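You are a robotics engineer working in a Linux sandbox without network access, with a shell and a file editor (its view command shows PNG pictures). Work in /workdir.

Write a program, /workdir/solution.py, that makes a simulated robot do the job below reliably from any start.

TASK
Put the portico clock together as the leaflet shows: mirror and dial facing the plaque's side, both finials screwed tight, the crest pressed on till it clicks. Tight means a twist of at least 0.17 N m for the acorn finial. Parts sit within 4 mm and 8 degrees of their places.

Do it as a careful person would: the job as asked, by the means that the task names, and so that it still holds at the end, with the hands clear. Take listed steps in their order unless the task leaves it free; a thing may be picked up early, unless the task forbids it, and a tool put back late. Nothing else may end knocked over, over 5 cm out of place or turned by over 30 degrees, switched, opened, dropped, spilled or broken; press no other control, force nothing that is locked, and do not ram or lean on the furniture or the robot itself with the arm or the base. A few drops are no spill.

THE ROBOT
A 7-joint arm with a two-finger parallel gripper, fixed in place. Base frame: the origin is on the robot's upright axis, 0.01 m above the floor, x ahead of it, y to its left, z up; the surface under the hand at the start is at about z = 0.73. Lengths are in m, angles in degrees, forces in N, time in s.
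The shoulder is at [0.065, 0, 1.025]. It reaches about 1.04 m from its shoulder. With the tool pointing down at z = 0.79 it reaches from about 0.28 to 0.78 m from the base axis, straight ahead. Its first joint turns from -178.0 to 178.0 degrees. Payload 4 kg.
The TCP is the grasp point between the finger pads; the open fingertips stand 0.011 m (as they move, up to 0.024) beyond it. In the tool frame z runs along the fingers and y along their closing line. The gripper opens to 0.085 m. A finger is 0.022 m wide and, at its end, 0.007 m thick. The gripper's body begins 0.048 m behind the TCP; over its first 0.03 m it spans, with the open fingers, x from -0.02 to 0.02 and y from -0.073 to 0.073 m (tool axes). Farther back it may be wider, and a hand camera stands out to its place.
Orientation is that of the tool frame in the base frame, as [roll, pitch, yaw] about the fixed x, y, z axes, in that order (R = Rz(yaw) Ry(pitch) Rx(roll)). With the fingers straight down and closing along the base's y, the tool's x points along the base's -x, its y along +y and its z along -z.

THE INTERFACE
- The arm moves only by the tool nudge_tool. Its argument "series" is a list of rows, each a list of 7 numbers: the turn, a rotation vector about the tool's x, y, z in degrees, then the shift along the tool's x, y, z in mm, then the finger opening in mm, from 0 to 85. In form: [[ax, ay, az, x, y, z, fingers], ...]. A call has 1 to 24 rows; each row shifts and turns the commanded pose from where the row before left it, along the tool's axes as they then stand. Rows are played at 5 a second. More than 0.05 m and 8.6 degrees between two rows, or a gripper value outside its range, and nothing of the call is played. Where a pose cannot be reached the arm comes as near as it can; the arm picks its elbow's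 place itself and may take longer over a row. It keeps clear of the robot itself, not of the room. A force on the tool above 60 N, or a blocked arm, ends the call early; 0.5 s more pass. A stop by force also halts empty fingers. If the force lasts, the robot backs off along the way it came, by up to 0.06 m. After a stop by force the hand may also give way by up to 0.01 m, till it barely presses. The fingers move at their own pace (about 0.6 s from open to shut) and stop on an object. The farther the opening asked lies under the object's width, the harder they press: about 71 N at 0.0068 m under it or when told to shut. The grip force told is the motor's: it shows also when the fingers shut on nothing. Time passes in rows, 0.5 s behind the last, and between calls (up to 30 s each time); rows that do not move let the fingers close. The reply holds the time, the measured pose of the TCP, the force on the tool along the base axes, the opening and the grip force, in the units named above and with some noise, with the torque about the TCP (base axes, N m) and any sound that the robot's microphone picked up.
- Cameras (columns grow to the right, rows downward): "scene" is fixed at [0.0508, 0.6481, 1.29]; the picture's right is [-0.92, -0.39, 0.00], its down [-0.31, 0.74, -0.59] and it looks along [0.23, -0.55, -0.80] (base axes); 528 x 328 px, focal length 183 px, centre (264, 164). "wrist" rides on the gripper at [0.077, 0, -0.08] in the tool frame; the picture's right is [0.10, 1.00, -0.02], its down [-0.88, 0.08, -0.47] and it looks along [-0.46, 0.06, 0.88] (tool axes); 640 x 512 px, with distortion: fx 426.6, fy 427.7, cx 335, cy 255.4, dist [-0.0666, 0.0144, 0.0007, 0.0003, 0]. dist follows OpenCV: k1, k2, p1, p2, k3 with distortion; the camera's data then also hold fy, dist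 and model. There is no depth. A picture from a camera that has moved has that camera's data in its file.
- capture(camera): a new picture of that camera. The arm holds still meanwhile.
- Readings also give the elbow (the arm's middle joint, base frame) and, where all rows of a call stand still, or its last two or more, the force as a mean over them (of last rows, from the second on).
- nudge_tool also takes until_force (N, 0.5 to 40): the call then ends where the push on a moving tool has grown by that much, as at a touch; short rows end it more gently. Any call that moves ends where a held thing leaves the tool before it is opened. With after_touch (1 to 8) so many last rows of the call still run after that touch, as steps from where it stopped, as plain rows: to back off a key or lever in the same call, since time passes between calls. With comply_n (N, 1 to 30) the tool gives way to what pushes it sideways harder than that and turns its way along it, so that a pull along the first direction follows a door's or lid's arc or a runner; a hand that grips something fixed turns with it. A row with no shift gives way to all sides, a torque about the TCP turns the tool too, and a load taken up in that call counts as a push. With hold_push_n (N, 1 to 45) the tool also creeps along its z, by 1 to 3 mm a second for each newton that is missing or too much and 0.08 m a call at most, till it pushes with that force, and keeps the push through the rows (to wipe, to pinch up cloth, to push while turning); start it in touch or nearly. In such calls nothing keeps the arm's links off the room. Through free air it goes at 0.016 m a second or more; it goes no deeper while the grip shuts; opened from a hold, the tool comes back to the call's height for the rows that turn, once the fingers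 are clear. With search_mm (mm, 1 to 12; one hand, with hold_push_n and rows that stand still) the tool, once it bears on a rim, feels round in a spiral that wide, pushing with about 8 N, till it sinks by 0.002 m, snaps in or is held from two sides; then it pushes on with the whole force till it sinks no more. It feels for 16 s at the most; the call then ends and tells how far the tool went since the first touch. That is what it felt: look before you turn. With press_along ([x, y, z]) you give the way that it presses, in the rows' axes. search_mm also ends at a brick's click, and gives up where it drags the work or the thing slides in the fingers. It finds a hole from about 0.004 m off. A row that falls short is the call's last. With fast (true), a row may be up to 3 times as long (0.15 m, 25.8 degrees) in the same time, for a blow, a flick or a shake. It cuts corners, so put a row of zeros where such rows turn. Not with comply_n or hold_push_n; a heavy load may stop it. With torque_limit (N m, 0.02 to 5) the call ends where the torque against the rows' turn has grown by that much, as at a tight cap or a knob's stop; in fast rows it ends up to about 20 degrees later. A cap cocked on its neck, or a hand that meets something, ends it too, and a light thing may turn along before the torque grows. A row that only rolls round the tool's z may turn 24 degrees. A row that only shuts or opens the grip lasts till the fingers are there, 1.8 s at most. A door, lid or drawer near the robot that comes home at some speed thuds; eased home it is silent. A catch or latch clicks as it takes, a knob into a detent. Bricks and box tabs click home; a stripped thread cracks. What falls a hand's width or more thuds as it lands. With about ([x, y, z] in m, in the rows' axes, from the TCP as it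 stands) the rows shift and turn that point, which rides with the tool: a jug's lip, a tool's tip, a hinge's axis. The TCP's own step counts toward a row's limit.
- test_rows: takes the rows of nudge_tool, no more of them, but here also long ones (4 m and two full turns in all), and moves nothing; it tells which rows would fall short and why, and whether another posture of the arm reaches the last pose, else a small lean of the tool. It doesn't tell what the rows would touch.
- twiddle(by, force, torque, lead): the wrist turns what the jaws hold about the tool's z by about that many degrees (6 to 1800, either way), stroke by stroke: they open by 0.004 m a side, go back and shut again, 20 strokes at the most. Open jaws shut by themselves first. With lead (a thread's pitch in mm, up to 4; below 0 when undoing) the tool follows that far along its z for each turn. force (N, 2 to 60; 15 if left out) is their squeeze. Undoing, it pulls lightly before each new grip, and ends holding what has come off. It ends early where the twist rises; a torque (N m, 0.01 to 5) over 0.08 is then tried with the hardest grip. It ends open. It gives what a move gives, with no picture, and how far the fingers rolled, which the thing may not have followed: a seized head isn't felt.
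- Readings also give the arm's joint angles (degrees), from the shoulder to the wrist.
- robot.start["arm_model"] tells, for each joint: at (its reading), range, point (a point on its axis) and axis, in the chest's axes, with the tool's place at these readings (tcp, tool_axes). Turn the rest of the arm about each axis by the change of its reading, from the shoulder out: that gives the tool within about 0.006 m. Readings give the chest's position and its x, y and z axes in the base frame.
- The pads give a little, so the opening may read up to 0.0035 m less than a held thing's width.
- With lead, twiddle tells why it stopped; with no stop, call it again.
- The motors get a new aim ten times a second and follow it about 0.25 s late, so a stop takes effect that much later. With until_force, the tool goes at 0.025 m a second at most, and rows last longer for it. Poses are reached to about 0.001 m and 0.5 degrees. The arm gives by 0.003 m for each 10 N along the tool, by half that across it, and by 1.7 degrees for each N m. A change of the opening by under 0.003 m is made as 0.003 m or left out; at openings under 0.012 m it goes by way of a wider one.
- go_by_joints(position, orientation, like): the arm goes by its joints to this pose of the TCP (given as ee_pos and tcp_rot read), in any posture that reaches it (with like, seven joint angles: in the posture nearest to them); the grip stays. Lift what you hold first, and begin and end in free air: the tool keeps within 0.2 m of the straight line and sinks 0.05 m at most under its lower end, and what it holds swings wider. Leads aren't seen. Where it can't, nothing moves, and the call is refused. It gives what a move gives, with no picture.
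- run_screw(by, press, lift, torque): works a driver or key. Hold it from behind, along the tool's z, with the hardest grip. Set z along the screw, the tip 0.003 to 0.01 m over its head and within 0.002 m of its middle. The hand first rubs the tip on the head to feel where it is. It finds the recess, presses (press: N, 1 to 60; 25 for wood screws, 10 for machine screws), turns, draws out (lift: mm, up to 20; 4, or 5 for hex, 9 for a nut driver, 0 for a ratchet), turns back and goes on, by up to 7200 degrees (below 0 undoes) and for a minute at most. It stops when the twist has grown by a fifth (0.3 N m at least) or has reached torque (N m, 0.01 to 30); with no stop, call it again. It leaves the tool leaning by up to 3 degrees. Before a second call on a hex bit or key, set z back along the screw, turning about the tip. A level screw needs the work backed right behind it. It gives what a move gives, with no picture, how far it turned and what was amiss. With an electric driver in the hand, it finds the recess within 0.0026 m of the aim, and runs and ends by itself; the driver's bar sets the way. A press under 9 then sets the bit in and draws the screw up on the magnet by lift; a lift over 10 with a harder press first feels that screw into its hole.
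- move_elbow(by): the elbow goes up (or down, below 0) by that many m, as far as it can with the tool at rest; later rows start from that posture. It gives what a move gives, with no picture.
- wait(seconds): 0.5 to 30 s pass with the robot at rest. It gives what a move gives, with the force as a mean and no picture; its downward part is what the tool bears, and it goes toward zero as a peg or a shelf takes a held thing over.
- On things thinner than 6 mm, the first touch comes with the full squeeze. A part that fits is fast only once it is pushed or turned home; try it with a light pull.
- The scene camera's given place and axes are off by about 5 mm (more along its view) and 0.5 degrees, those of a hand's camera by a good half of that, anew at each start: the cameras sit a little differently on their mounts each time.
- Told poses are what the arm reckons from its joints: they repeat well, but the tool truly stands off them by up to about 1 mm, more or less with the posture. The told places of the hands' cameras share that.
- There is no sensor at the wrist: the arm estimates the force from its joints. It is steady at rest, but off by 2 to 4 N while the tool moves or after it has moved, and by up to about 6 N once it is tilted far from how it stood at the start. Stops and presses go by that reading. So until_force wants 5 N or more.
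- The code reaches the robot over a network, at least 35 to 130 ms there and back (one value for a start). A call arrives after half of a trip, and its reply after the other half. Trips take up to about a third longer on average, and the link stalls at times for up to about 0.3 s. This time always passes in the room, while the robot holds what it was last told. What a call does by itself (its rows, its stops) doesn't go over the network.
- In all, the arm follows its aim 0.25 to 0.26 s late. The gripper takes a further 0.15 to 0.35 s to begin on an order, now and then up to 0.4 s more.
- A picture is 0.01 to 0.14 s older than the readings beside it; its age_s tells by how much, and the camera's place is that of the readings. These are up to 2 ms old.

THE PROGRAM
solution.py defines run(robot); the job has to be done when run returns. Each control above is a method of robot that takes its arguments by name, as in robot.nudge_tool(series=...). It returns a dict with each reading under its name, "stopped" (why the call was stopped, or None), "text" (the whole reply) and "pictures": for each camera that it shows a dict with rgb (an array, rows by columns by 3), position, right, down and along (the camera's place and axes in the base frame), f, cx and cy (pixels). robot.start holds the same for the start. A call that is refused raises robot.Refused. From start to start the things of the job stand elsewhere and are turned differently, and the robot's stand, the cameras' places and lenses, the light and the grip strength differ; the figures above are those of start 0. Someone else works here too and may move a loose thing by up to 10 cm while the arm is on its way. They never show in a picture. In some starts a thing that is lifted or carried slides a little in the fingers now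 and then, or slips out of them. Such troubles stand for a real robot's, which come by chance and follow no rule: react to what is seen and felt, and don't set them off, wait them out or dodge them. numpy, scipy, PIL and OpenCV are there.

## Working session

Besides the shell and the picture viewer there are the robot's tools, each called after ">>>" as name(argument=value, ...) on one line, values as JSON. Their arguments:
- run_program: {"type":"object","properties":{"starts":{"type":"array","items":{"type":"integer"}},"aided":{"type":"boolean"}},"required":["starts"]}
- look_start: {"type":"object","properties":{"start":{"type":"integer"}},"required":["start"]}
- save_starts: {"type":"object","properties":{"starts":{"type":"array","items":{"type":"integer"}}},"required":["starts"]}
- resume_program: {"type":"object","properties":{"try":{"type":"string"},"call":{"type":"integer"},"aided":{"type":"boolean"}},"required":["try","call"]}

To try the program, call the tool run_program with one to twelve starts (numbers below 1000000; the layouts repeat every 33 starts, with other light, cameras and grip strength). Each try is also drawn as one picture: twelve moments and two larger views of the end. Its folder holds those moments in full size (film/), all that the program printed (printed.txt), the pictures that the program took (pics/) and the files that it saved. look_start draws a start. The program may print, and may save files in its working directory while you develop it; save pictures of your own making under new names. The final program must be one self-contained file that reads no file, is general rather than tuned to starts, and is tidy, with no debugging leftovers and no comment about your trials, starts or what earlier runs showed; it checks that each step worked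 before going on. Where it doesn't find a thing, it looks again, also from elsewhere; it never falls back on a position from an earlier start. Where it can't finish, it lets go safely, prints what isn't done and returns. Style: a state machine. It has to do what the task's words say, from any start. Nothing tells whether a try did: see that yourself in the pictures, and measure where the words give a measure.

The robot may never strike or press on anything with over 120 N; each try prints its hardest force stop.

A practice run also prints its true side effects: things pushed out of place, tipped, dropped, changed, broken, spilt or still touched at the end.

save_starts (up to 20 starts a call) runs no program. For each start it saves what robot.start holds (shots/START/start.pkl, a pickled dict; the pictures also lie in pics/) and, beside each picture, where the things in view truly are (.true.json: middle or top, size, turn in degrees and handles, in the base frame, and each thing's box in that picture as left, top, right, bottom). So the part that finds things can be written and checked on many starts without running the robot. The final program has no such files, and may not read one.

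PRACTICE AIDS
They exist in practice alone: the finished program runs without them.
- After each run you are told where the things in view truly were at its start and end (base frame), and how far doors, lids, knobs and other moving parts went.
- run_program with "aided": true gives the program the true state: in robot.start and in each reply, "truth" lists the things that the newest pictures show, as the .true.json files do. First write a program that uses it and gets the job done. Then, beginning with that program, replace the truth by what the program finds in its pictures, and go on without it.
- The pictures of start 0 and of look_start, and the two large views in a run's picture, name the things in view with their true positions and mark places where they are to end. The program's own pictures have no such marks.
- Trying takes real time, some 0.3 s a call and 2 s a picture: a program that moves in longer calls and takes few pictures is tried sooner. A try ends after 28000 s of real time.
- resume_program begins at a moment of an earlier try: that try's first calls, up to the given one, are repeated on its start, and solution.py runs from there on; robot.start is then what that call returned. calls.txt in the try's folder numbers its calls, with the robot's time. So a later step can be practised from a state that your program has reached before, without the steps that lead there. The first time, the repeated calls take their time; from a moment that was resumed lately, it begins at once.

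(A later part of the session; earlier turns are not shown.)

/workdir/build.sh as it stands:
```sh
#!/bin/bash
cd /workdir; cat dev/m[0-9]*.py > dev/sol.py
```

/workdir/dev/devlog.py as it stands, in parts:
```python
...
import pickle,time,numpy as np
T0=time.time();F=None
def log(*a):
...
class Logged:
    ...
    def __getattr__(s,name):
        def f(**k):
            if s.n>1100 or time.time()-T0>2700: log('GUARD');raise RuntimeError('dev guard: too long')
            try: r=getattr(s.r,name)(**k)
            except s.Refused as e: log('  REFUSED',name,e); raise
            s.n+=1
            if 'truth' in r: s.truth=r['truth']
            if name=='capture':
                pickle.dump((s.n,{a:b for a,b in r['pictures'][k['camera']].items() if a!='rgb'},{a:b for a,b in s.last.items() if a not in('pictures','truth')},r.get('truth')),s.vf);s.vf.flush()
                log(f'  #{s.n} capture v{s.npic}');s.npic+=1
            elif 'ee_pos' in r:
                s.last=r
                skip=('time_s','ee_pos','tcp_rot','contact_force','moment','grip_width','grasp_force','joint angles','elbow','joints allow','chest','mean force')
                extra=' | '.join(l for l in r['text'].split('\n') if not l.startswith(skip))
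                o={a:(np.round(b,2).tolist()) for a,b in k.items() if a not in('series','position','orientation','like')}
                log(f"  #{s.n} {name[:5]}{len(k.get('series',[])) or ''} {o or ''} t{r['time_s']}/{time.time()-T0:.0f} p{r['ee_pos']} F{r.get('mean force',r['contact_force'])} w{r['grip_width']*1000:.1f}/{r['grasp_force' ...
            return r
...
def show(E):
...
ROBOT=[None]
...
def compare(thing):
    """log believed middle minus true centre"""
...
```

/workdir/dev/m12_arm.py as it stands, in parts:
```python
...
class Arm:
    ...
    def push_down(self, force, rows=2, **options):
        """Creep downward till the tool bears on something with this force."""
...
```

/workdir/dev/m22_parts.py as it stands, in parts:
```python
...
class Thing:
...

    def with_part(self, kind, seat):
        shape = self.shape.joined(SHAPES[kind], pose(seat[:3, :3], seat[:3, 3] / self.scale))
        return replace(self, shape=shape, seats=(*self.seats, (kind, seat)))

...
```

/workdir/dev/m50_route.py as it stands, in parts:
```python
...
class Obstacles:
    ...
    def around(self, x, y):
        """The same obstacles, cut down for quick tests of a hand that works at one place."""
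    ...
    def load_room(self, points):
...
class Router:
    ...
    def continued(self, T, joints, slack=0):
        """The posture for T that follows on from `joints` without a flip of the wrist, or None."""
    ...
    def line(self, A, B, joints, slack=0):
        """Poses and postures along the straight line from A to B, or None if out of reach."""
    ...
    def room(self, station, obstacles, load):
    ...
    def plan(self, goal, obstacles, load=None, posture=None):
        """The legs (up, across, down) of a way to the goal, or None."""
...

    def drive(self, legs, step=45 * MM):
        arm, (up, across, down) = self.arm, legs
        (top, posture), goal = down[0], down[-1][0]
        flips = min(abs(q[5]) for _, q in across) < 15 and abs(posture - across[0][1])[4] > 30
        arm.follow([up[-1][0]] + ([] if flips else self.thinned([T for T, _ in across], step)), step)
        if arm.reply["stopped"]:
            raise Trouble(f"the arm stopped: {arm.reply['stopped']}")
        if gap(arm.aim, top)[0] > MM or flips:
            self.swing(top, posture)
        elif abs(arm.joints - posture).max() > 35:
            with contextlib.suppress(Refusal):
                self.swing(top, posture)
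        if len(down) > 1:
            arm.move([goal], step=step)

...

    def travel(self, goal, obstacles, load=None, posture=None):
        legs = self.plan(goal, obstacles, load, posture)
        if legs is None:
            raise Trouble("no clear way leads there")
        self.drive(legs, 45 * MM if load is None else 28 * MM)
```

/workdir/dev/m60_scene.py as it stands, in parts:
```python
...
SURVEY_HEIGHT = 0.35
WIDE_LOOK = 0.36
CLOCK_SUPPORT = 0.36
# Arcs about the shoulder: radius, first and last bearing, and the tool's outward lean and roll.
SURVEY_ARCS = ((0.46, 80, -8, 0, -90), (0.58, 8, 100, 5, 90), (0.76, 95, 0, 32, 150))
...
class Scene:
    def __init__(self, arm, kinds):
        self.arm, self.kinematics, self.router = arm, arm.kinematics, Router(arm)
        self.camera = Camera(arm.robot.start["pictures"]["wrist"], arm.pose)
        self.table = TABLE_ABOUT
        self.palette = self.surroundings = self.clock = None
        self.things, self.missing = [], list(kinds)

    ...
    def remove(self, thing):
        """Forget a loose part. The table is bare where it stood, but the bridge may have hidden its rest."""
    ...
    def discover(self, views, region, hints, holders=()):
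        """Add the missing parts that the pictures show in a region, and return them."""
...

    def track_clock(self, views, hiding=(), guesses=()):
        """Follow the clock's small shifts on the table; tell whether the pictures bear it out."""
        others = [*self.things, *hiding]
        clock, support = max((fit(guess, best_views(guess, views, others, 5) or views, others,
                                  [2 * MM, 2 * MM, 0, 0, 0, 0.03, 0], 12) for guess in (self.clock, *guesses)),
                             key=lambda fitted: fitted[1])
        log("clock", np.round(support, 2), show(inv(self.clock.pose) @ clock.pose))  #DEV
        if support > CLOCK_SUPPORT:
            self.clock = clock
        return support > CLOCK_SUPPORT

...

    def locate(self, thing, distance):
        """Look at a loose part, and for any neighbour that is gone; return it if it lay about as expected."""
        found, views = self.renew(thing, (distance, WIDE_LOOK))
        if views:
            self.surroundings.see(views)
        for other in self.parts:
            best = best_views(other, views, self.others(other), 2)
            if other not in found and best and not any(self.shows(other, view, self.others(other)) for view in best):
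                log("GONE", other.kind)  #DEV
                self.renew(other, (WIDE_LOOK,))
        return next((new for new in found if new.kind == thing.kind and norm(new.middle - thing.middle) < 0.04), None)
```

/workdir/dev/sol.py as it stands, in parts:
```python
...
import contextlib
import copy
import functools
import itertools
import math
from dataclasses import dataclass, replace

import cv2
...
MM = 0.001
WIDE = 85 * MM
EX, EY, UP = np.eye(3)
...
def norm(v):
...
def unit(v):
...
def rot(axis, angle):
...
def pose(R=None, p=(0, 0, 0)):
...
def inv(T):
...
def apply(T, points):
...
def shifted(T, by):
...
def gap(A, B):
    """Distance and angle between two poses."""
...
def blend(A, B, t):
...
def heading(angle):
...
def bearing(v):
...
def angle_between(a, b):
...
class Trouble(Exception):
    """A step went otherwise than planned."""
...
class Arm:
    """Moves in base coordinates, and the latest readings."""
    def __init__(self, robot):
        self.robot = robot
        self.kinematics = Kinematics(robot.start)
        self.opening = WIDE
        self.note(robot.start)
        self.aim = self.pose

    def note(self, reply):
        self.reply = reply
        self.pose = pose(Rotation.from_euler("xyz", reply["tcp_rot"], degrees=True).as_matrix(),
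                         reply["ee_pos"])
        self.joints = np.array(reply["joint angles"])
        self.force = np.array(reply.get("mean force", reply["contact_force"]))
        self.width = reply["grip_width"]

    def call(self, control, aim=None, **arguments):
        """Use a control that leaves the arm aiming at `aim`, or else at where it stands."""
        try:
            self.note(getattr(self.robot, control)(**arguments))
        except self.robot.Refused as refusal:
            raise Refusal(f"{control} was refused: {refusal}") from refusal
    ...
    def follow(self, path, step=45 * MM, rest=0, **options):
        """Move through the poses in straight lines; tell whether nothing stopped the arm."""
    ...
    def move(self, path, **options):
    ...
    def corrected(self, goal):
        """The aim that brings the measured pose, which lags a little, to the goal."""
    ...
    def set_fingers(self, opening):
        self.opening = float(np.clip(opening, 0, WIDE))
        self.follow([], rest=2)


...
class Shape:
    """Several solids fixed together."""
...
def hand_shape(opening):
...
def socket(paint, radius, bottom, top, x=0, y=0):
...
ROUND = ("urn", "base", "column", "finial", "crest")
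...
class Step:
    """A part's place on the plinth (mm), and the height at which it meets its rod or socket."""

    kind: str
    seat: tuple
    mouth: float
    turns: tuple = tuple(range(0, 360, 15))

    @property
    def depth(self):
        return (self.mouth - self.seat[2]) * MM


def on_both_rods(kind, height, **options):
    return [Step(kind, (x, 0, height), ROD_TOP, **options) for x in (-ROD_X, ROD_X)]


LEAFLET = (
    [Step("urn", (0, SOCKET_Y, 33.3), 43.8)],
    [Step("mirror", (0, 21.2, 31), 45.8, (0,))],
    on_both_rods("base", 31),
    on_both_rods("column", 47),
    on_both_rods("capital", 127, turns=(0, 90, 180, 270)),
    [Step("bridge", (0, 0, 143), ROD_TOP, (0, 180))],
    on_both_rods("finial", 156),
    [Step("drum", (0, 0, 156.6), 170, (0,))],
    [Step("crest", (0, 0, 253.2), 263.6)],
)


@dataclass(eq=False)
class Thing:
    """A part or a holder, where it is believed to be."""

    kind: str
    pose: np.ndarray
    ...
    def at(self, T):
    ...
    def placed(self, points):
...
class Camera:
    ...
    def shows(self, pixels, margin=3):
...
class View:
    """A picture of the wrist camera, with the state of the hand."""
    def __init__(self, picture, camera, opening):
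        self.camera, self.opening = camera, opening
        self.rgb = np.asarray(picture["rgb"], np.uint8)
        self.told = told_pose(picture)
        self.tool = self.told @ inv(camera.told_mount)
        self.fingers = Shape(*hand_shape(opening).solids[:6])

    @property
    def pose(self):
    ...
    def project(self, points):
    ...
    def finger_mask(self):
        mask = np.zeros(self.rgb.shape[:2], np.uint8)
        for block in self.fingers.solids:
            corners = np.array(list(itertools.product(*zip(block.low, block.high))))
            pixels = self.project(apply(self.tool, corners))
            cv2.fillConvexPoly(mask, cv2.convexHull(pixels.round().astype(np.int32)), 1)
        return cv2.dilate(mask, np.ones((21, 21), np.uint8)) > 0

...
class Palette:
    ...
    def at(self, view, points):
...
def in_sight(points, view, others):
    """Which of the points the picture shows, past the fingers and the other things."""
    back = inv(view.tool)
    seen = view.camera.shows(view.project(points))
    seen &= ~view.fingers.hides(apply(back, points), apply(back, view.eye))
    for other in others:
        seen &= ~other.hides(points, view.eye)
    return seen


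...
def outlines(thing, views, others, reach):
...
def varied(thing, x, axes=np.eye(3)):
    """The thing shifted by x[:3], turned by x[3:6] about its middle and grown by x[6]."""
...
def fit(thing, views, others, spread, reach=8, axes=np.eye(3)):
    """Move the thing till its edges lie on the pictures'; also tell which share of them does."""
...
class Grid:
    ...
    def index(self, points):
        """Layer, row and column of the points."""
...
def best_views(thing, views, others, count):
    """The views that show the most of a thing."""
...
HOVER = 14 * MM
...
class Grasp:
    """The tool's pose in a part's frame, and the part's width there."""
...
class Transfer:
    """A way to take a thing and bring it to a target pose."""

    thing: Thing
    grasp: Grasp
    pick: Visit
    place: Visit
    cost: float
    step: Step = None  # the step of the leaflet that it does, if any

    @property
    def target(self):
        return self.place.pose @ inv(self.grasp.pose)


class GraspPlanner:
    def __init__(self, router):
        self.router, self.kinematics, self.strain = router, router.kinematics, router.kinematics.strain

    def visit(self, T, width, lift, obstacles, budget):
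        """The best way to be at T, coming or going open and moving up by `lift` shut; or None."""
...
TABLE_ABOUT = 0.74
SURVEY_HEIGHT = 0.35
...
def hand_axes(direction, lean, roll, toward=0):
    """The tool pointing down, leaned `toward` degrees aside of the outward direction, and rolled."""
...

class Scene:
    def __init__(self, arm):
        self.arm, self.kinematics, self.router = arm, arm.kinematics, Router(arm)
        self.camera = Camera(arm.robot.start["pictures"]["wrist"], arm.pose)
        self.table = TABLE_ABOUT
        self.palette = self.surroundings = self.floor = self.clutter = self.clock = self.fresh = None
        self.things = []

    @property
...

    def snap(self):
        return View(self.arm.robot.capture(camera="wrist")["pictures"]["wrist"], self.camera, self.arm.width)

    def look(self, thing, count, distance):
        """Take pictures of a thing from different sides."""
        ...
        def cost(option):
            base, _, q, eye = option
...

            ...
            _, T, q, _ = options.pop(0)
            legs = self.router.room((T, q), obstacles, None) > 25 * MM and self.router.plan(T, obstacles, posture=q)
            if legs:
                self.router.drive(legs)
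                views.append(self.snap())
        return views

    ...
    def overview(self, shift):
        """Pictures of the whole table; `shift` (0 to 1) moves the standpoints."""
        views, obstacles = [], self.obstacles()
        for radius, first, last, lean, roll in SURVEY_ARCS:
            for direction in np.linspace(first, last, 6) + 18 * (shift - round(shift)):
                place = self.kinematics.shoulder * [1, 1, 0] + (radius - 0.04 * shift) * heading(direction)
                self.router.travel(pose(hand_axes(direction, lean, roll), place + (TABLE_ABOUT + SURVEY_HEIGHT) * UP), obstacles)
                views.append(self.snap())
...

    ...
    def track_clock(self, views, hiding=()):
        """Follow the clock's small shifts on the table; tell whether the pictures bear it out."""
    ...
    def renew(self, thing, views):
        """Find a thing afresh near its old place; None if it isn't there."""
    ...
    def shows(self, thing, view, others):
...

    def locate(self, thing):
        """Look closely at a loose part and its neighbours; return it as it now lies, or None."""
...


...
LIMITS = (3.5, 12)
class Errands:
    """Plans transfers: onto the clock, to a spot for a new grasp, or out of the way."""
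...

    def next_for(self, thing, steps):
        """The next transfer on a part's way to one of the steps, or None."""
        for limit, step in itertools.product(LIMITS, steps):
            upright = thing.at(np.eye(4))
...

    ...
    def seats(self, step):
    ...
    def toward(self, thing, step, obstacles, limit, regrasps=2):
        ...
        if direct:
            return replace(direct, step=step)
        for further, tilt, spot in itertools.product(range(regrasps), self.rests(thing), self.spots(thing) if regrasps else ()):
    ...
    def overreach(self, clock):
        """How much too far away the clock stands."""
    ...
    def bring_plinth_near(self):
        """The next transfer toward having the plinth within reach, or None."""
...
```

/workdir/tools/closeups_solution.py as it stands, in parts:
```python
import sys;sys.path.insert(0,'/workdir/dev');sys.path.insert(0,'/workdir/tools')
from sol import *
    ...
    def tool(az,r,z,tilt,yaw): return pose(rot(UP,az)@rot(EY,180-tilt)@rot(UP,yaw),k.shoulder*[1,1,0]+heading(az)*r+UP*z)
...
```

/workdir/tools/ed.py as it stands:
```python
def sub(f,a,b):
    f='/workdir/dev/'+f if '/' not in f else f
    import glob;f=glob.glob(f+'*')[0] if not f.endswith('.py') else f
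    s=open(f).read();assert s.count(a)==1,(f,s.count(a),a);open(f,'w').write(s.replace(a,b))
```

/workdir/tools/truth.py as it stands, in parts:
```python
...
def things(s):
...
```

```bash
cd /workdir && cat > dev/m62_hand.py <<'E'
# ------------------------------------------------------------------------------------------------
# The part in the hand
# ------------------------------------------------------------------------------------------------
class Load:
    """A gripped part. `held` is how it sits in the tool's frame, `seen` how it appears to the camera there."""

    def __init__(self, thing, grasp, view, others):
        closing = view.tool[:3, 1]
        squaring = np.cross(thing.pose[:3, :3] @ grasp.pose[:3, 1], closing)
        thing = varied(thing, [0, 0, 0, *squaring, 0])
        thing = thing.at(shifted(thing.pose, -(inv(view.tool) @ thing.pose @ grasp.pose)[1, 3] * closing))
        fitted, _ = fit(thing, [view], others, [MM, MM, 0, 0, 0, 0, 0], 6)
        log("load planar", ((fitted.middle - thing.middle) @ view.tool[:3, :3] / MM).round(1), round(_, 2))  #DEV
        if thing.kind != "mirror":  # which shows the camera only its edge
            thing = fitted
        seen, self.support = self.sighted(thing, view, others)
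        self.held, self.seen = thing.moved(inv(view.tool)), seen.moved(inv(view.tool))

    @staticmethod
    def sighted(guess, view, others):
        return fit(guess, [view], others, [2 * MM, 0.5 * MM, 2 * MM, 0, 0.1, 0, 0], 8, view.tool[:3, :3])

    def follow_slip(self, view, others):
        """Take up how the part has sunk or swung in the fingers since it was gripped."""
        before = self.seen.moved(view.tool)
        now, support = before, 0
        for drop in np.arange(0, 13, 3) * MM:
            sunk, better = fit(before.moved(pose(None, -drop * UP)), [view], others, [0, 0, 3 * MM, 0, 0, 0, 0])
            if better > support + 0.04:
                now, support = sunk, better
        swings = [varied(now, [0, 0, 0, 0, turn, 0, 0], view.tool[:3, :3]) for turn in (0, -0.15, 0.15)]
        swung, better = max((self.sighted(guess, view, others) for guess in swings), key=lambda fitted: fitted[1])
        log("slip", round((now.middle - before.middle)[2] / MM, 1), round(support, 2), "|", show(pose(swung.pose[:3, :3] @ before.pose[:3, :3].T, swung.middle - before.middle)), round(better, 2), "was", round(self.support, 2))  #DEV
        if better > support + 0.08:
            now, support = swung, better
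        self.support = support
        if norm(now.cloud - before.cloud).max() > MM:
            slip = inv(view.tool) @ now.pose @ inv(self.seen.pose)
            self.held, self.seen = self.held.moved(slip), self.seen.moved(slip)


E
cat > dev/m70_machine.py <<'E'
# ------------------------------------------------------------------------------------------------
# The state machine
# ------------------------------------------------------------------------------------------------
SQUEEZE = 12 * MM
THREAD_LEAD = 1.25
TIGHT, TIGHTENING = 0.2, 0.3  # N m: the least twist to accept, and the twist to ask for
PRESS_FORCES = (25, 45)
MAX_SURVEYS = 5
MAX_ROUNDS, MAX_TROUBLES = 30, 12  # for one step of the leaflet


class State(enum.Enum):
    SURVEY = enum.auto()
    CHOOSE = enum.auto()
    PICK = enum.auto()
    SLIDE = enum.auto()
    FIND_CLOCK = enum.auto()
    LIFT = enum.auto()
    CARRY = enum.auto()
    SET_DOWN = enum.auto()
    INSERT = enum.auto()
    SCREW = enum.auto()
    PRESS = enum.auto()
    RELEASE = enum.auto()
    CHECK = enum.auto()
    RECOVER = enum.auto()
    LET_GO = enum.auto()
    FINISH = enum.auto()
    DONE = enum.auto()


FASTENINGS = {"finial": State.SCREW, "crest": State.PRESS}


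class Assembly:
    """Each state has a method of its name, which returns the next state or raises Trouble."""

    def __init__(self, robot):
        self.todo = [step for group in LEAFLET for step in group]
        self.arm = Arm(robot)
        self.scene = Scene(self.arm, [step.kind for step in self.todo])
        self.errands = Errands(self.scene)
        self.transfer = None  # the one under way
        self.seat = None  # its target, relative to the clock
        self.bottomed = self.fastened = False  # what was felt at that seat
        self.located = []  # the parts seen from close by since the hand last touched anything
        self.surveys = self.rounds = self.troubles = self.retries = 0

    def advance(self, state):
        try:
            return getattr(self, state.name.lower())()
        except Trouble as trouble:
            print(f"{state.name}: {trouble}")
            log("TROUBLE", state.name, trouble)  #DEV
            self.troubles += 1
            return State.RECOVER if self.troubles <= MAX_TROUBLES else State.FINISH

    @property
    def step(self):
        return self.transfer.step

    def goal(self, height):
        """The tool's pose that has the held part at a height over its target."""
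        target = self.scene.clock.pose @ self.seat if self.step else self.transfer.target
        return shifted(target @ inv(self.scene.load.held.pose), height * UP)

    @property
    def height(self):
        return (self.arm.pose - self.goal(0))[2, 3]

    @property
    def aside(self):
        return norm(((self.arm.pose - self.goal(0)) @ self.scene.load.held.pose)[:2, 3])

    def steer(self, height, step, force):
        """Go to a height over the target, unless a touch comes first."""
        return self.arm.follow([self.arm.corrected(self.goal(height))], step=step, until_force=force)

    def sink(self, height, step, force):
        """Go straight down to a height over the target, unless a touch comes first."""
        return self.height < height or self.arm.follow(
            [shifted(self.arm.aim, (height - self.height) * UP)], step=step, until_force=force)

    def withdraw(self, visit):
        self.arm.set_fingers(visit.opening)
        self.arm.follow([shifted(self.arm.aim, (visit.standoff - visit.pose)[:3, 3])], step=15 * MM)

    def survey(self):
        self.surveys += 1
        self.located = []
        if self.surveys > MAX_SURVEYS:
            return State.FINISH
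        self.scene.survey(shift=(self.surveys - 1) * 0.4 % 1)
        log("missing", self.scene.missing, "holders", len(self.scene.things) - len(self.scene.parts))  #DEV
        return State.CHOOSE

    def choose(self):
        """Plan the next transfer; plan it again after a close look at the part that it takes."""
        scene = self.scene
        self.rounds += 1
        if not self.todo or self.rounds > MAX_ROUNDS:
            return State.FINISH
        steps = [step for step in self.todo if step.kind == self.todo[0].kind]
        self.transfer = self.errands.next_transfer(steps)
        tr = self.transfer  #DEV
        log("PLAN", steps[0].kind, tr and (tr.thing.kind, bool(self.step), round(tr.thing.tilt), round(tr.grasp.width / MM), np.round([tr.cost, angle_between(tr.pick.pose[:3, 2], -UP), angle_between(tr.place.pose[:3, 2], -UP), tr.pick.cost, tr.place.cost], 1).tolist()))  #DEV
        if self.transfer and self.transfer.thing in (scene.clock, *self.located):
            return State.PICK
        wanted = [self.transfer.thing] if self.transfer else [
            part for part in scene.parts if part.kind == steps[0].kind and part not in self.located]
        if not wanted:
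            return State.SURVEY
        self.located.append(scene.locate(wanted[0]))
        compare(self.located[-1])  #DEV
        return State.CHOOSE

    def pick(self):
        scene, arm, transfer = self.scene, self.arm, self.transfer
        visit, grasp, others = transfer.pick, transfer.grasp, scene.others(transfer.thing)
        self.located, self.retries, self.bottomed, self.fastened = [], 0, False, False
        self.seat = inv(scene.clock.pose) @ transfer.target
        arm.opening = visit.opening
        scene.travel(visit.standoff, visit.posture)
        thing, support = fit(transfer.thing, [scene.snap()], others, [2 * MM, 2 * MM, 0, 0, 0, 0.05, 0])
        log("standoff", ((thing.middle - transfer.thing.middle) / MM).round(1), round(support, 2))  #DEV
        if support < 0.3 or norm(thing.middle - transfer.thing.middle) > 3 * MM:
            raise Trouble(f"the {thing.kind} isn't where it was seen")
        goal = thing.pose @ grasp.pose
        if arm.follow([blend(goal, visit.standoff, 0.15)], step=5 * MM, until_force=10):
            arm.follow([arm.corrected(goal)], step=2 * MM, until_force=8)
        if gap(arm.pose, goal)[0] > 3 * MM:
            self.withdraw(visit)
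            raise Trouble(f"the fingers met something on their way to the {thing.kind}")
        arm.set_fingers(grasp.width - SQUEEZE)
        load = Load(thing, grasp, scene.snap(), others)
        log("grip", round(grasp.width / MM, 1), round(arm.width / MM, 1), arm.reply["grasp_force"], show(inv(goal) @ arm.pose), round(load.support, 2))  #DEV
        compare(load.held.moved(arm.pose))  #DEV
        if not arm.holding or abs(arm.width - grasp.width + MM) > 3.5 * MM or load.support < 0.3:
            self.withdraw(visit)
            raise Trouble(f"the fingers didn't close on the {thing.kind} as planned")
        if transfer.thing is scene.clock:
            return State.SLIDE
        scene.remove(transfer.thing)
        scene.load = load
        if self.step and self.step.kind in FASTENINGS and self.aside < 3 * MM and self.height > -5 * MM:
            return FASTENINGS[self.step.kind]
        return State.LIFT

    def slide(self):
        arm, scene, start = self.arm, self.scene, self.arm.pose
        try:
            arm.move([self.transfer.target @ inv(scene.clock.pose) @ arm.aim], step=5 * MM, until_force=25)
        finally:
            moved = arm.pose @ inv(start) @ scene.clock.pose
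            scene.clock = scene.clock.at(pose(rot(UP, bearing(moved[:3, 0])), (*moved[:2, 3], scene.table)))
            self.withdraw(self.transfer.place)
        return State.FIND_CLOCK

    def find_clock(self):
        self.scene.find_clock(self.scene.look(self.scene.clock, 3, WIDE_LOOK))
        compare(self.scene.clock)  #DEV
        return State.CARRY if self.scene.load else State.CHOOSE

    def lift(self):
        """Raise the part till it is off any rod and out of any socket."""
        obstacles, part = self.scene.obstacles(), self.scene.load.held.moved(self.arm.pose)
        rise = next((rise for rise in np.arange(LIFT, 0.17, 10 * MM)
                     if obstacles.load_room(part.cloud + (rise - 5 * MM) * UP) > 3 * MM), LIFT)
        self.arm.move([shifted(self.arm.aim, rise * UP)], step=5 * MM, until_force=20)
        return State.CARRY if self.retries < 2 or not self.step else State.FIND_CLOCK

    def carry(self):
        """Bring the part over its target, and see there how it sits in the fingers and where the clock is."""
        scene, hover = self.scene, self.goal(self.transfer.depth + HOVER)
        scene.travel(hover, scene.router.continued(hover, self.transfer.place.posture))
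        view = scene.snap()
        compare(scene.load.held.moved(self.arm.pose))  #DEV
        if not self.arm.holding:
            raise Trouble("the part is no longer in the fingers")
        if not self.step:
            return State.SET_DOWN
        if scene.load.support < 0.25:
            raise Trouble("the part has moved in the fingers")
        if not scene.track_clock([view]) and self.retries < 2:
            raise Trouble("the clock isn't where it stood")
        compare(scene.clock)  #DEV
        distance, angle = gap(self.goal(0), self.transfer.place.pose)
        if distance > 4 * MM or angle > 3:
            self.transfer = self.errands.adjusted(self.transfer, self.goal(0), inv(scene.load.held.pose))
        return State.INSERT

    def set_down(self):
        if self.steer(5 * MM, 2 * MM, 8):
            self.sink(-6 * MM, MM, 5)
        elif self.height > 10 * MM:
            self.arm.push_down(8, search_mm=4)
        log("seated at", round(self.height / MM, 1))  #DEV
        return State.RELEASE

    def insert(self):
        """Lower the part onto its rod or into its socket, feeling for the hole where it meets a rim."""
        kind, depth = self.step.kind, self.transfer.depth
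        entered = all(self.steer(depth + height * MM, step * MM, force)
                      for height, step, force in ((8, 2, 8), (4, 2, 8), (-6, 1, 6)))
        log("entered" if entered else "BLOCKED at", round((self.height - depth) / MM, 1), "aside", round(self.aside / MM, 1))  #DEV
        if kind == "finial" and not entered and self.height < depth + 3 * MM:
            return State.SCREW
        if self.height > depth - 3 * MM:
            self.arm.push_down(8, search_mm=4)
            log("found at", show(inv(self.goal(depth)) @ self.arm.pose))  #DEV
        if kind == "finial" or self.aside > 6 * MM or self.height > depth + 3 * MM:
            raise Trouble(f"the {kind} didn't find its rod or socket")
        free = self.sink(4 * MM, 5 * MM if depth > 30 * MM else 2 * MM, 10) and self.sink(-6 * MM, MM, 6)
        if self.height > 2.5 * MM and kind not in FASTENINGS:
            log("STUCK at", round(self.height / MM, 1))  #DEV
            self.arm.push_down(10, search_mm=2)
        log("seated at", round(self.height / MM, 1))  #DEV
        if free or self.height > depth - 3 * MM:
            raise Trouble(f"the {kind} didn't come to its seat")
        return FASTENINGS.get(kind, State.RELEASE)

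    def screw(self):
        """Turn the finial down till a second go at the full twist moves it no further."""
        for _ in range(7):
            rolled, twist = self.arm.twiddle(900, TIGHTENING, THREAD_LEAD)
            log("screwed to", round(self.height / MM, 1), rolled, twist)  #DEV
            self.fastened, confirmed = twist >= TIGHT, self.fastened
            if (self.fastened and confirmed) or self.height < -4 * MM:
                break
        return State.RELEASE

    def press(self):
        for force in PRESS_FORCES:
            if not self.arm.clicked:
                self.arm.push_down(force, rows=10)
                log("pressed to", round(self.height / MM, 1), self.arm.clicked)  #DEV
        self.fastened = self.arm.clicked
        self.arm.push_down(3, rows=8)
        log("eased to", round(self.height / MM, 1))  #DEV
        return State.RELEASE

    def release(self):
        scene = self.scene
        self.bottomed = abs(self.height) < 2.5 * MM and self.aside < 3 * MM
        scene.things.insert(0, scene.load.held.moved(self.goal(0)))
        scene.load = None
        self.withdraw(self.transfer.place)
        return State.CHECK if self.step else State.CHOOSE

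    def check(self):
        """Count the step as done only if the part is seen in its seat."""
        scene, kind = self.scene, self.step.kind
        part = scene.things[0]
        if not (self.bottomed and scene.glimpse(part, self.seat)):
            part = scene.inspect(part, self.seat)
            self.located.append(part)
            if part is None or not sits(part, scene.clock.pose @ self.seat):
                raise Trouble(f"the {kind} doesn't sit in its place")
        if kind in FASTENINGS and not self.fastened:
            self.located.append(part)
            raise Trouble(f"the {kind} isn't fast yet")
        compare(part.at(scene.clock.pose @ self.seat))  #DEV
        scene.things.remove(part)
        scene.clock = scene.clock.with_part(kind, self.seat)
        self.todo.remove(self.step)
        self.rounds = self.troubles = 0
        return State.CHOOSE

    def recover(self):
        """Go on after a trouble: try again, then put the part back, and at last let go of it."""
        scene, arm = self.scene, self.arm
        if not scene.load:
            scene.back_away()
            if scene.clock is None or self.troubles % 5 == 0:
                return State.SURVEY
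            return State.FIND_CLOCK if self.transfer and self.transfer.thing.kind == "plinth" else State.CHOOSE
        arm.set_fingers(arm.opening)
        self.retries += 1
        if not arm.holding and self.step and self.aside < 6 * MM:
            return State.RELEASE
        if not arm.holding or self.retries > 4:
            return State.LET_GO
        if self.retries == 3:
            self.transfer = self.transfer.undone()
        return State.LIFT

    def let_go(self):
        """Leave the part where it is or has fallen, and look for it."""
        scene = self.scene
        part = scene.load.held.moved(self.arm.pose)
        self.empty_hand()
        part = part.moved(pose(None, (scene.table - part.bottom) * UP))
        scene.missing.append(part.kind)
        scene.after_fall(part)
        return State.CHOOSE

    def empty_hand(self):
        arm = self.arm
        if arm.holding:
            arm.follow([shifted(arm.aim, (self.scene.table - arm.aim[2, 3]) * UP)], step=4 * MM, until_force=7)
            arm.set_fingers(arm.width + 10 * MM)
        self.scene.load = None
        self.scene.back_away()

    def finish(self):
        with contextlib.suppress(Trouble):
            self.empty_hand()
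        if self.todo:
            print("Not done:", ", ".join(step.kind for step in self.todo))
        else:
            print("The clock is put together.")
        return State.DONE


def run(robot):
    assembly, state = Assembly(robot), State.SURVEY
    while state is not State.DONE:
        state = assembly.advance(state)
E
cat > /tmp/e1.py <<'E'
import sys;sys.path.insert(0,'/workdir/tools')
from ed import sub
sub('m00','import copy\n','import copy\nimport enum\n')
sub('m00','import math\n','import math\nimport re\n')
sub('m12','''        self.opening = WIDE
        self.note''','''        self.opening = WIDE
        self.clicked = False  # whether a click was heard since the fingers were last set
        self.note''')
sub('m12','''        self.width = reply["grip_width"]
''','''        self.width = reply["grip_width"]
        self.clicked |= "click" in reply["text"]

    @property
    def holding(self):
        return self.width > self.opening + 2.5 * MM
''')
sub('m12','''        self.opening = float(np.clip(opening, 0, WIDE))
        self.follow([], rest=2)
''','''        self.opening, self.clicked = float(np.clip(opening, 0, WIDE)), False
        self.follow([], rest=2)

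    def twiddle(self, angle, torque, lead):
        """Screw on what is between the fingers; return how far they rolled and the twist that stopped them."""
        reply = self.call("twiddle", by=angle, torque=torque, lead=lead)
        self.opening, why = self.width, reply["stopped"] or ""
        named = re.search(r"about ([\\d.]+) N m", why)
        return reply.get("fingers rolled"), float(named[1]) if named else torque * ("torque asked for" in why)
''')
sub('m22','''    def with_part(''','''    def moved(self, T):
        return self.at(T @ self.pose)

    def with_part(''')
sub('m30','''        self.fingers = Shape(*hand_shape(opening).solids[:6])
''','''        self.fingers = Shape(*hand_shape(opening).solids[:6])
        self.held = []  # the part in the fingers, if it is only in the way of the view
''')
sub('m30','''        for block in self.fingers.solids:
            corners = np.array(list(itertools.product(*zip(block.low, block.high))))
            pixels = self.project(apply(self.tool, corners))
            cv2.fillConvexPoly(mask, cv2.convexHull(pixels.round().astype(np.int32)), 1)
''','''        hulls = [apply(self.tool, list(itertools.product(*zip(block.low, block.high)))) for block in self.fingers.solids]
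        for hull in hulls + [part.placed(part.shape.hull) for part in self.held]:
            cv2.fillConvexPoly(mask, cv2.convexHull(self.project(hull).round().astype(np.int32)), 1)
''')
sub('m34','''    for other in others:
        seen &=''','''    for other in [*others, *view.held]:
        seen &=''')
sub('m52','''    step: Step = None  # the step of the leaflet that it does, if any

    @property
    def target(self):
        return self.place.pose @ inv(self.grasp.pose)
''','''    step: Step = None  # the step of the leaflet that it does, if any
    depth: float = 0  # how far the part may have to go down a rod or into a socket

    @property
    def target(self):
        return self.place.pose @ inv(self.grasp.pose)

    def undone(self):
        """The transfer that takes the thing back to where it came from."""
        grasp = Grasp(inv(self.thing.pose) @ self.pick.pose, self.grasp.width)
        return replace(self, grasp=grasp, place=self.pick, step=None, depth=LIFT - HOVER)
''')
sub('m64','''    def next_for(self, thing, steps):
        """The next transfer on a part's way to one of the steps, or None."""
        for limit''','''    def next_transfer(self, steps):
        """The next transfer toward one of the steps, which take the same kind of part; or None."""
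        scene, fallback = self.scene, None
        if not scene.clock.seats and self.overreach(scene.clock) > 0:
            return self.bring_plinth_near()
        self.berth = None
        for part in scene.parts:
            transfer = self.next_for(part, steps) if part.kind == steps[0].kind else None
            if transfer and transfer.step:
                return transfer
            fallback = fallback or transfer
        return fallback

    def adjusted(self, transfer, T, grasp_pose):
        """The transfer ending at a new tool pose, after the part has slipped or the clock has shifted."""
        grasp = Grasp(grasp_pose, transfer.grasp.width)
        place = self.planner.place(grasp, [T @ inv(grasp_pose)], self.scene.obstacles(), transfer.depth + HOVER, LIMITS[1])
        if place is None:
            raise Trouble("the hand has no room at the part's place as it holds it now")
        return replace(transfer, grasp=grasp, place=place)

    def next_for(self, thing, steps):
        """The next transfer on a part's way to one of the steps, or None."""
        steps = sorted(steps, key=lambda step: norm(self.seats(step)[0][:3, 3] - thing.middle))
        for limit''')
sub('m64','return replace(direct, step=step)','return replace(direct, step=step, depth=step.depth * thing.scale)')
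sub('m60','''        self.palette = self.surroundings = self.clock = None
''','''        self.palette = self.surroundings = self.clock = self.load = None
''')
sub('m60','''    def snap(self):
        return View(self.arm.robot.capture(camera="wrist")["pictures"]["wrist"], self.camera, self.arm.width)
''','''    @property
    def burden(self):
        return self.load.held.cloud if self.load else None

    def travel(self, goal, posture=None):
        legs = self.router.plan(goal, self.obstacles(), self.burden, posture)
        if legs is None:
            raise Trouble("no clear way leads there")
        self.router.drive(legs, laden=bool(self.load))

    def back_away(self):
        """Take the empty hand a little way back or up, whichever has more room."""
        arm, obstacles = self.arm, self.obstacles()
        inward = -heading(bearing(arm.aim[:3, 3] - self.kinematics.shoulder))
        ways = [self.router.line(arm.aim, shifted(arm.aim, 50 * MM * away), arm.joints, slack=6)
                for away in (UP, -arm.aim[:3, 2], unit(UP + inward))]
        way = max(filter(None, ways), key=lambda way: sum(self.router.room(s, obstacles, None) for s in way), default=None)
        if way and arm.aim[2, 3] < self.table + 0.4:
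            arm.follow([way[-1][0]], step=5 * MM, until_force=15)

    def snap(self):
        view = View(self.arm.robot.capture(camera="wrist")["pictures"]["wrist"], self.camera, self.arm.width)
        if self.load:
            self.load.follow_slip(view, self.everything)
            view.held = [self.load.held.moved(view.tool)]
        return view
''')
sub('m60','''            legs = self.router.room((T, q), obstacles, None) > 25 * MM and self.router.plan(T, obstacles, posture=q)
            if legs:
                self.router.drive(legs)
''','''            legs = self.router.room((T, q), obstacles, self.burden) > 25 * MM and self.router.plan(T, obstacles, self.burden, q)
            if legs:
                self.router.drive(legs, laden=bool(self.load))
''')
sub('m60','''        views, obstacles = [], self.obstacles()
        for radius''','''        views = []
        for radius''')
sub('m60','self.router.travel(pose(hand_axes(direction, lean, roll), place + (TABLE_ABOUT + SURVEY_HEIGHT) * UP), obstacles)','self.travel(pose(hand_axes(direction, lean, roll), place + (TABLE_ABOUT + SURVEY_HEIGHT) * UP))')
sub('m60','''    def track_clock(self, views, hiding=(), guesses=()):
        """Follow the clock's small shifts on the table; tell whether the pictures bear it out."""
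        others = [*self.things, *hiding]
''','''    def track_clock(self, views, guesses=()):
        """Follow the clock's small shifts; tell whether the pictures bear it out, or show too little to tell."""
        others = self.things
        if sum(len(outline.points) for outline in outlines(self.clock, views, others, 3)) < 100:
            log("clock hidden")  #DEV
            return True
''')
sub('m60','''    def locate(self, thing, distance):''','''    def locate(self, thing):''')
sub('m60','''        found, views = self.renew(thing, (distance, WIDE_LOOK))
        if views:
            self.surroundings.see(views)
        for other in self.parts:
            best = best_views(other, views, self.others(other), 2)
            if other not in found and best and not any(self.shows(other, view, self.others(other)) for view in best):
                log("GONE", other.kind)  #DEV
                self.renew(other, (WIDE_LOOK,))
        return next((new for new in found if new.kind == thing.kind and norm(new.middle - thing.middle) < 0.04), None)
''','''        found, views = self.renew(thing, (CLOSE_LOOK + thing.radius, WIDE_LOOK))
        self.review(views, found)
        return next((new for new in found if new.kind == thing.kind and norm(new.middle - thing.middle) < 0.04), None)

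    def review(self, views, certain):
        """Look for the parts that the pictures should show and don't."""
        if views:
            self.surroundings.see(views)
        for part in self.parts:
            best = best_views(part, views, self.others(part), 2)
            if part not in certain and best and not any(self.shows(part, view, self.others(part)) for view in best):
                log("GONE", part.kind)  #DEV
                self.renew(part, (WIDE_LOOK,))

    def after_fall(self, part):
        """Look for a missing part around where it came down, and for what it may have hit."""
        views = self.look(part, 3, WIDE_LOOK)
        if views:
            self.track_clock(views)
            self.review(views, self.discover(views, around(part.middle, 0.7 * WIDE_LOOK), [part]))

    def glimpse(self, part, seat):
        """Whether a picture from where the hand stands shows a part in its seat on the clock."""
        view = self.snap()
        if not self.track_clock([view]):
            return False
        place, lean = self.clock.pose @ seat, 0.05 * (part.kind in ("mirror", "drum"))
        seen, support = fit(part.at(place), [view], self.others(part), [MM, MM, 0, lean, 0, 0.1, 0], 12, place[:3, :3])
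        log("glimpse", show(inv(place) @ seen.pose), round(support, 2))  #DEV
        return support > PART_SUPPORT and sits(seen, place)

    def inspect(self, part, seat):
        """Look from several sides at a part that should be in its seat; return it if it is in or over it."""
        views = self.look(part, 3, CLOSE_LOOK + part.radius)
        if not self.track_clock(views):
            self.find_clock(self.look(self.clock, 3, WIDE_LOOK))
        place = self.clock.pose @ seat
        guesses = [part.at(place @ pose(rot(UP, turn), rise * MM * UP))
                   for rise in (0, 5, 10, 15) for turn in ((0, 30, 60) if part.kind == "capital" else (0,))]
        seen, support = max((fit(guess, views, self.others(part), [3 * MM] * 3 + [0.1] * 3 + [0]) for guess in guesses),
                            key=lambda fitted: fitted[1])
        log("inspect", show(inv(place) @ seen.pose), round(support, 2))  #DEV
        self.things.remove(part)
        if support > PART_SUPPORT:
            self.things.insert(0, seen)
            return seen
        self.missing.append(part.kind)
        self.after_fall(part.moved(pose(None, (self.table - part.bottom) * UP)))
        return None
''')
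sub('m60','''WIDE_LOOK = 0.36
CLOCK_SUPPORT = 0.36
''','''CLOSE_LOOK, WIDE_LOOK = 0.19, 0.36
# The shares of their edges that pictures have to bear out.
CLOCK_SUPPORT, PART_SUPPORT = 0.36, 0.4
''')
sub('m60','''class Scene:''','''def sits(part, place):
    """Whether a part is in its place, with something to spare."""
    off = inv(place) @ part.pose
    turn = 0 if part.kind in ROUND else bearing(off[:3, 0])
    turn = (turn + 45) % 90 - 45 if part.kind == "capital" else turn
    return norm(off[:3, 3]) < 3 * MM and math.hypot(angle_between(off[:3, 2], UP), turn) < 6.5


class Scene:''')
sub('m50','''    def drive(self, legs, step=45 * MM):
        arm, (up, across, down) = self.arm, legs
''','''    def drive(self, legs, laden):
        arm, (up, across, down), step = self.arm, legs, (28 if laden else 45) * MM
''')
s=open('/workdir/dev/m50_route.py').read();i=s.index('\n    def travel(');open('/workdir/dev/m50_route.py','w').write(s[:i]+'\n\n')
E
python3 /tmp/e1.py && cat > dev/devrun.py <<'E'
from sol import *
import devlog,pickle,os,traceback,time,sol
from devlog import *
def save(m,state,n):
    r,rep=m.arm.robot,m.arm.reply;m.arm.robot=None;m.arm.reply={k:v for k,v in rep.items() if k not in('pictures','truth')}
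    pickle.dump((m,state.name),open(f'st_{n:04d}.pk','wb'));m.arm.robot=r
def run(robot):
    cv2.setNumThreads(1)
    try:
        import signal
        def alarm(*a): raise RuntimeError('dev alarm')
        signal.signal(signal.SIGALRM,alarm);signal.alarm(LIMIT+300)
    except Exception as e: log('no alarm',e)
    robot=Logged(robot);ROBOT[0]=robot
    sol.print=lambda *a:log('PRINT',*a) if not str(a[0]).split(':')[0].isupper() else None
    if robot.start['time_s']>0:
        name,n,*rest=open('/workdir/resume.txt').read().split();robot.n=int(n)
        m,state=pickle.load(open(f'/workdir/runs/{name}/st_{int(n):04d}.pk','rb'));m.arm.robot=robot;robot.last=m.arm.reply;state=State[state]
        if rest:
            exec(open(rest[0]).read(),{**globals(),'m':m,'arm':m.arm,'scene':m.scene,'robot':robot});return
    else: m,state=Assembly(robot),State.SURVEY
    try:
        for _ in range(600):
            if state is State.DONE or time.time()-T0>LIMIT: break
            save(m,state,robot.n);log(f'== {state.name} @{robot.n} cpu{time.process_time():.0f}');state=m.advance(state)
        if robot.truth: robot.r.capture and final(robot.r.capture(camera='scene')['truth'])
    except Exception: log(traceback.format_exc());print(traceback.format_exc()[-300:])
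    log('END',len(m.todo),'left; calls',robot.n,'sim',robot.last['time_s'],'real',round(time.time()-T0),'cpu',round(time.process_time()))
    print(len(m.todo),'left')
E
python3 - <<'E'
import sys;sys.path.insert(0,'/workdir/tools')
from ed import sub
sub('/workdir/dev/devlog.py',"T0=time.time();F=None","import os\nT0=time.time();F=None;LIMIT=int(open('/workdir/limit.txt').read())")
sub('/workdir/dev/devlog.py',"if s.n>1100 or time.time()-T0>2700:","if s.n>1300 or time.time()-T0>LIMIT or os.path.exists('/workdir/STOP'):")
open('/workdir/dev/devlog.py','a').write('''def final(truth):
    pickle.dump(truth,open('final.pk','wb'))
''')
E
echo 2700 > limit.txt; ./build.sh && python3 -c "
import sys;sys.path.insert(0,'dev');import sol"; python3 -m pyflakes dev/sol.py 2>&1 | head; df -h /workdir | tail -1; du -sh runs; cat tools/truth.py
```

```text
python3.13: No module named pyflakes
/dev/vda        252G  2.6G   79G   4% /
1.2G	runs
import json,sys,pickle
def things(s):
    out=[]
    for c in ('scene','wrist'):
        for t in json.load(open(f'/workdir/shots/{s}/pics/000_{c}.true.json'))['things']:
            if not any(o['name']==t['name'] and o['centre']==t['centre'] for o in out): out.append(t)
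    return out
if __name__=='__main__':
    for s in sys.argv[1:]:
        d=pickle.load(open(f'/workdir/shots/{s}/start.pkl','rb'))
        print('==',s,d['ee_pos'],d['tcp_rot'],d['pictures']['scene']['position'],d['pictures']['scene']['f'],d['pictures']['scene']['rgb'].shape,d['pictures']['wrist']['f'],d['pictures']['wrist']['rgb'].shape)
        for t in things(s): print('  ',{k:v for k,v in t.items() if k!='box'}.values().__repr__()[12:])
```

```bash
cd /workdir && python3 - <<'E'
import sys;sys.path.insert(0,'/workdir/tools')
from ed import sub
sub('m70','''        rise = next((rise for rise in np.arange(LIFT, 0.17, 10 * MM)
                     if obstacles.load_room(part.cloud + (rise - 5 * MM) * UP) > 3 * MM), LIFT)
        self.arm.move([shifted(self.arm.aim, rise * UP)], step=5 * MM, until_force=20)
        return State.CARRY if self.retries < 2 or not self.step else State.FIND_CLOCK
''','''        rise = next((rise for rise in np.arange(0 if self.retries else LIFT, 0.17, 10 * MM)
                     if obstacles.load_room(part.cloud + (rise - 5 * MM) * UP) > 3 * MM), LIFT)
        self.arm.move([shifted(self.arm.aim, rise * UP)], step=5 * MM, until_force=20)
        return State.FIND_CLOCK if self.step and self.retries == 2 else State.CARRY
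''')
sub('m70','self.retries > 4:','self.retries > 6:')
sub('m70','self.retries == 3:','self.retries == 4:')
from truth import things
import numpy as np
for s in range(33):
    t={x['name']:x for x in things(s)}
    if 'leaflet' not in t: print(s,None,end='; ');continue
    p,l=t['clock plinth'],t['leaflet']
    a=np.radians(p['yaw']);b=np.radians(l['yaw']);d=[]
    for k in(-1,0,1):
        r=np.array(p['centre'][:2])+k*.076*np.array([np.cos(a),np.sin(a)])-l['centre'][:2]
        u=np.abs([r@[np.cos(b),np.sin(b)],r@[-np.sin(b),np.cos(b)]])-np.array(l['size'][:2])/2
        d.append(np.linalg.norm(u.clip(0)))
    print(s,round(min(d),2),end='; ')
print(l)
E
./build.sh
```

```text
0 None; 1 None; 2 None; 3 None; 4 None; 5 None; 6 None; 7 None; 8 None; 9 None; 10 None; 11 None; 12 None; 13 None; 14 None; 15 None; 16 None; 17 None; 18 None; 19 None; 20 None; 21 None; 22 None; 23 None; 24 None; 25 None; 26 None; 27 None; 28 None; 29 None; 30 None; 31 None; 32 None; Traceback (most recent call last):
  File "<stdin>", line 26, in <module>
NameError: name 'l' is not defined
```

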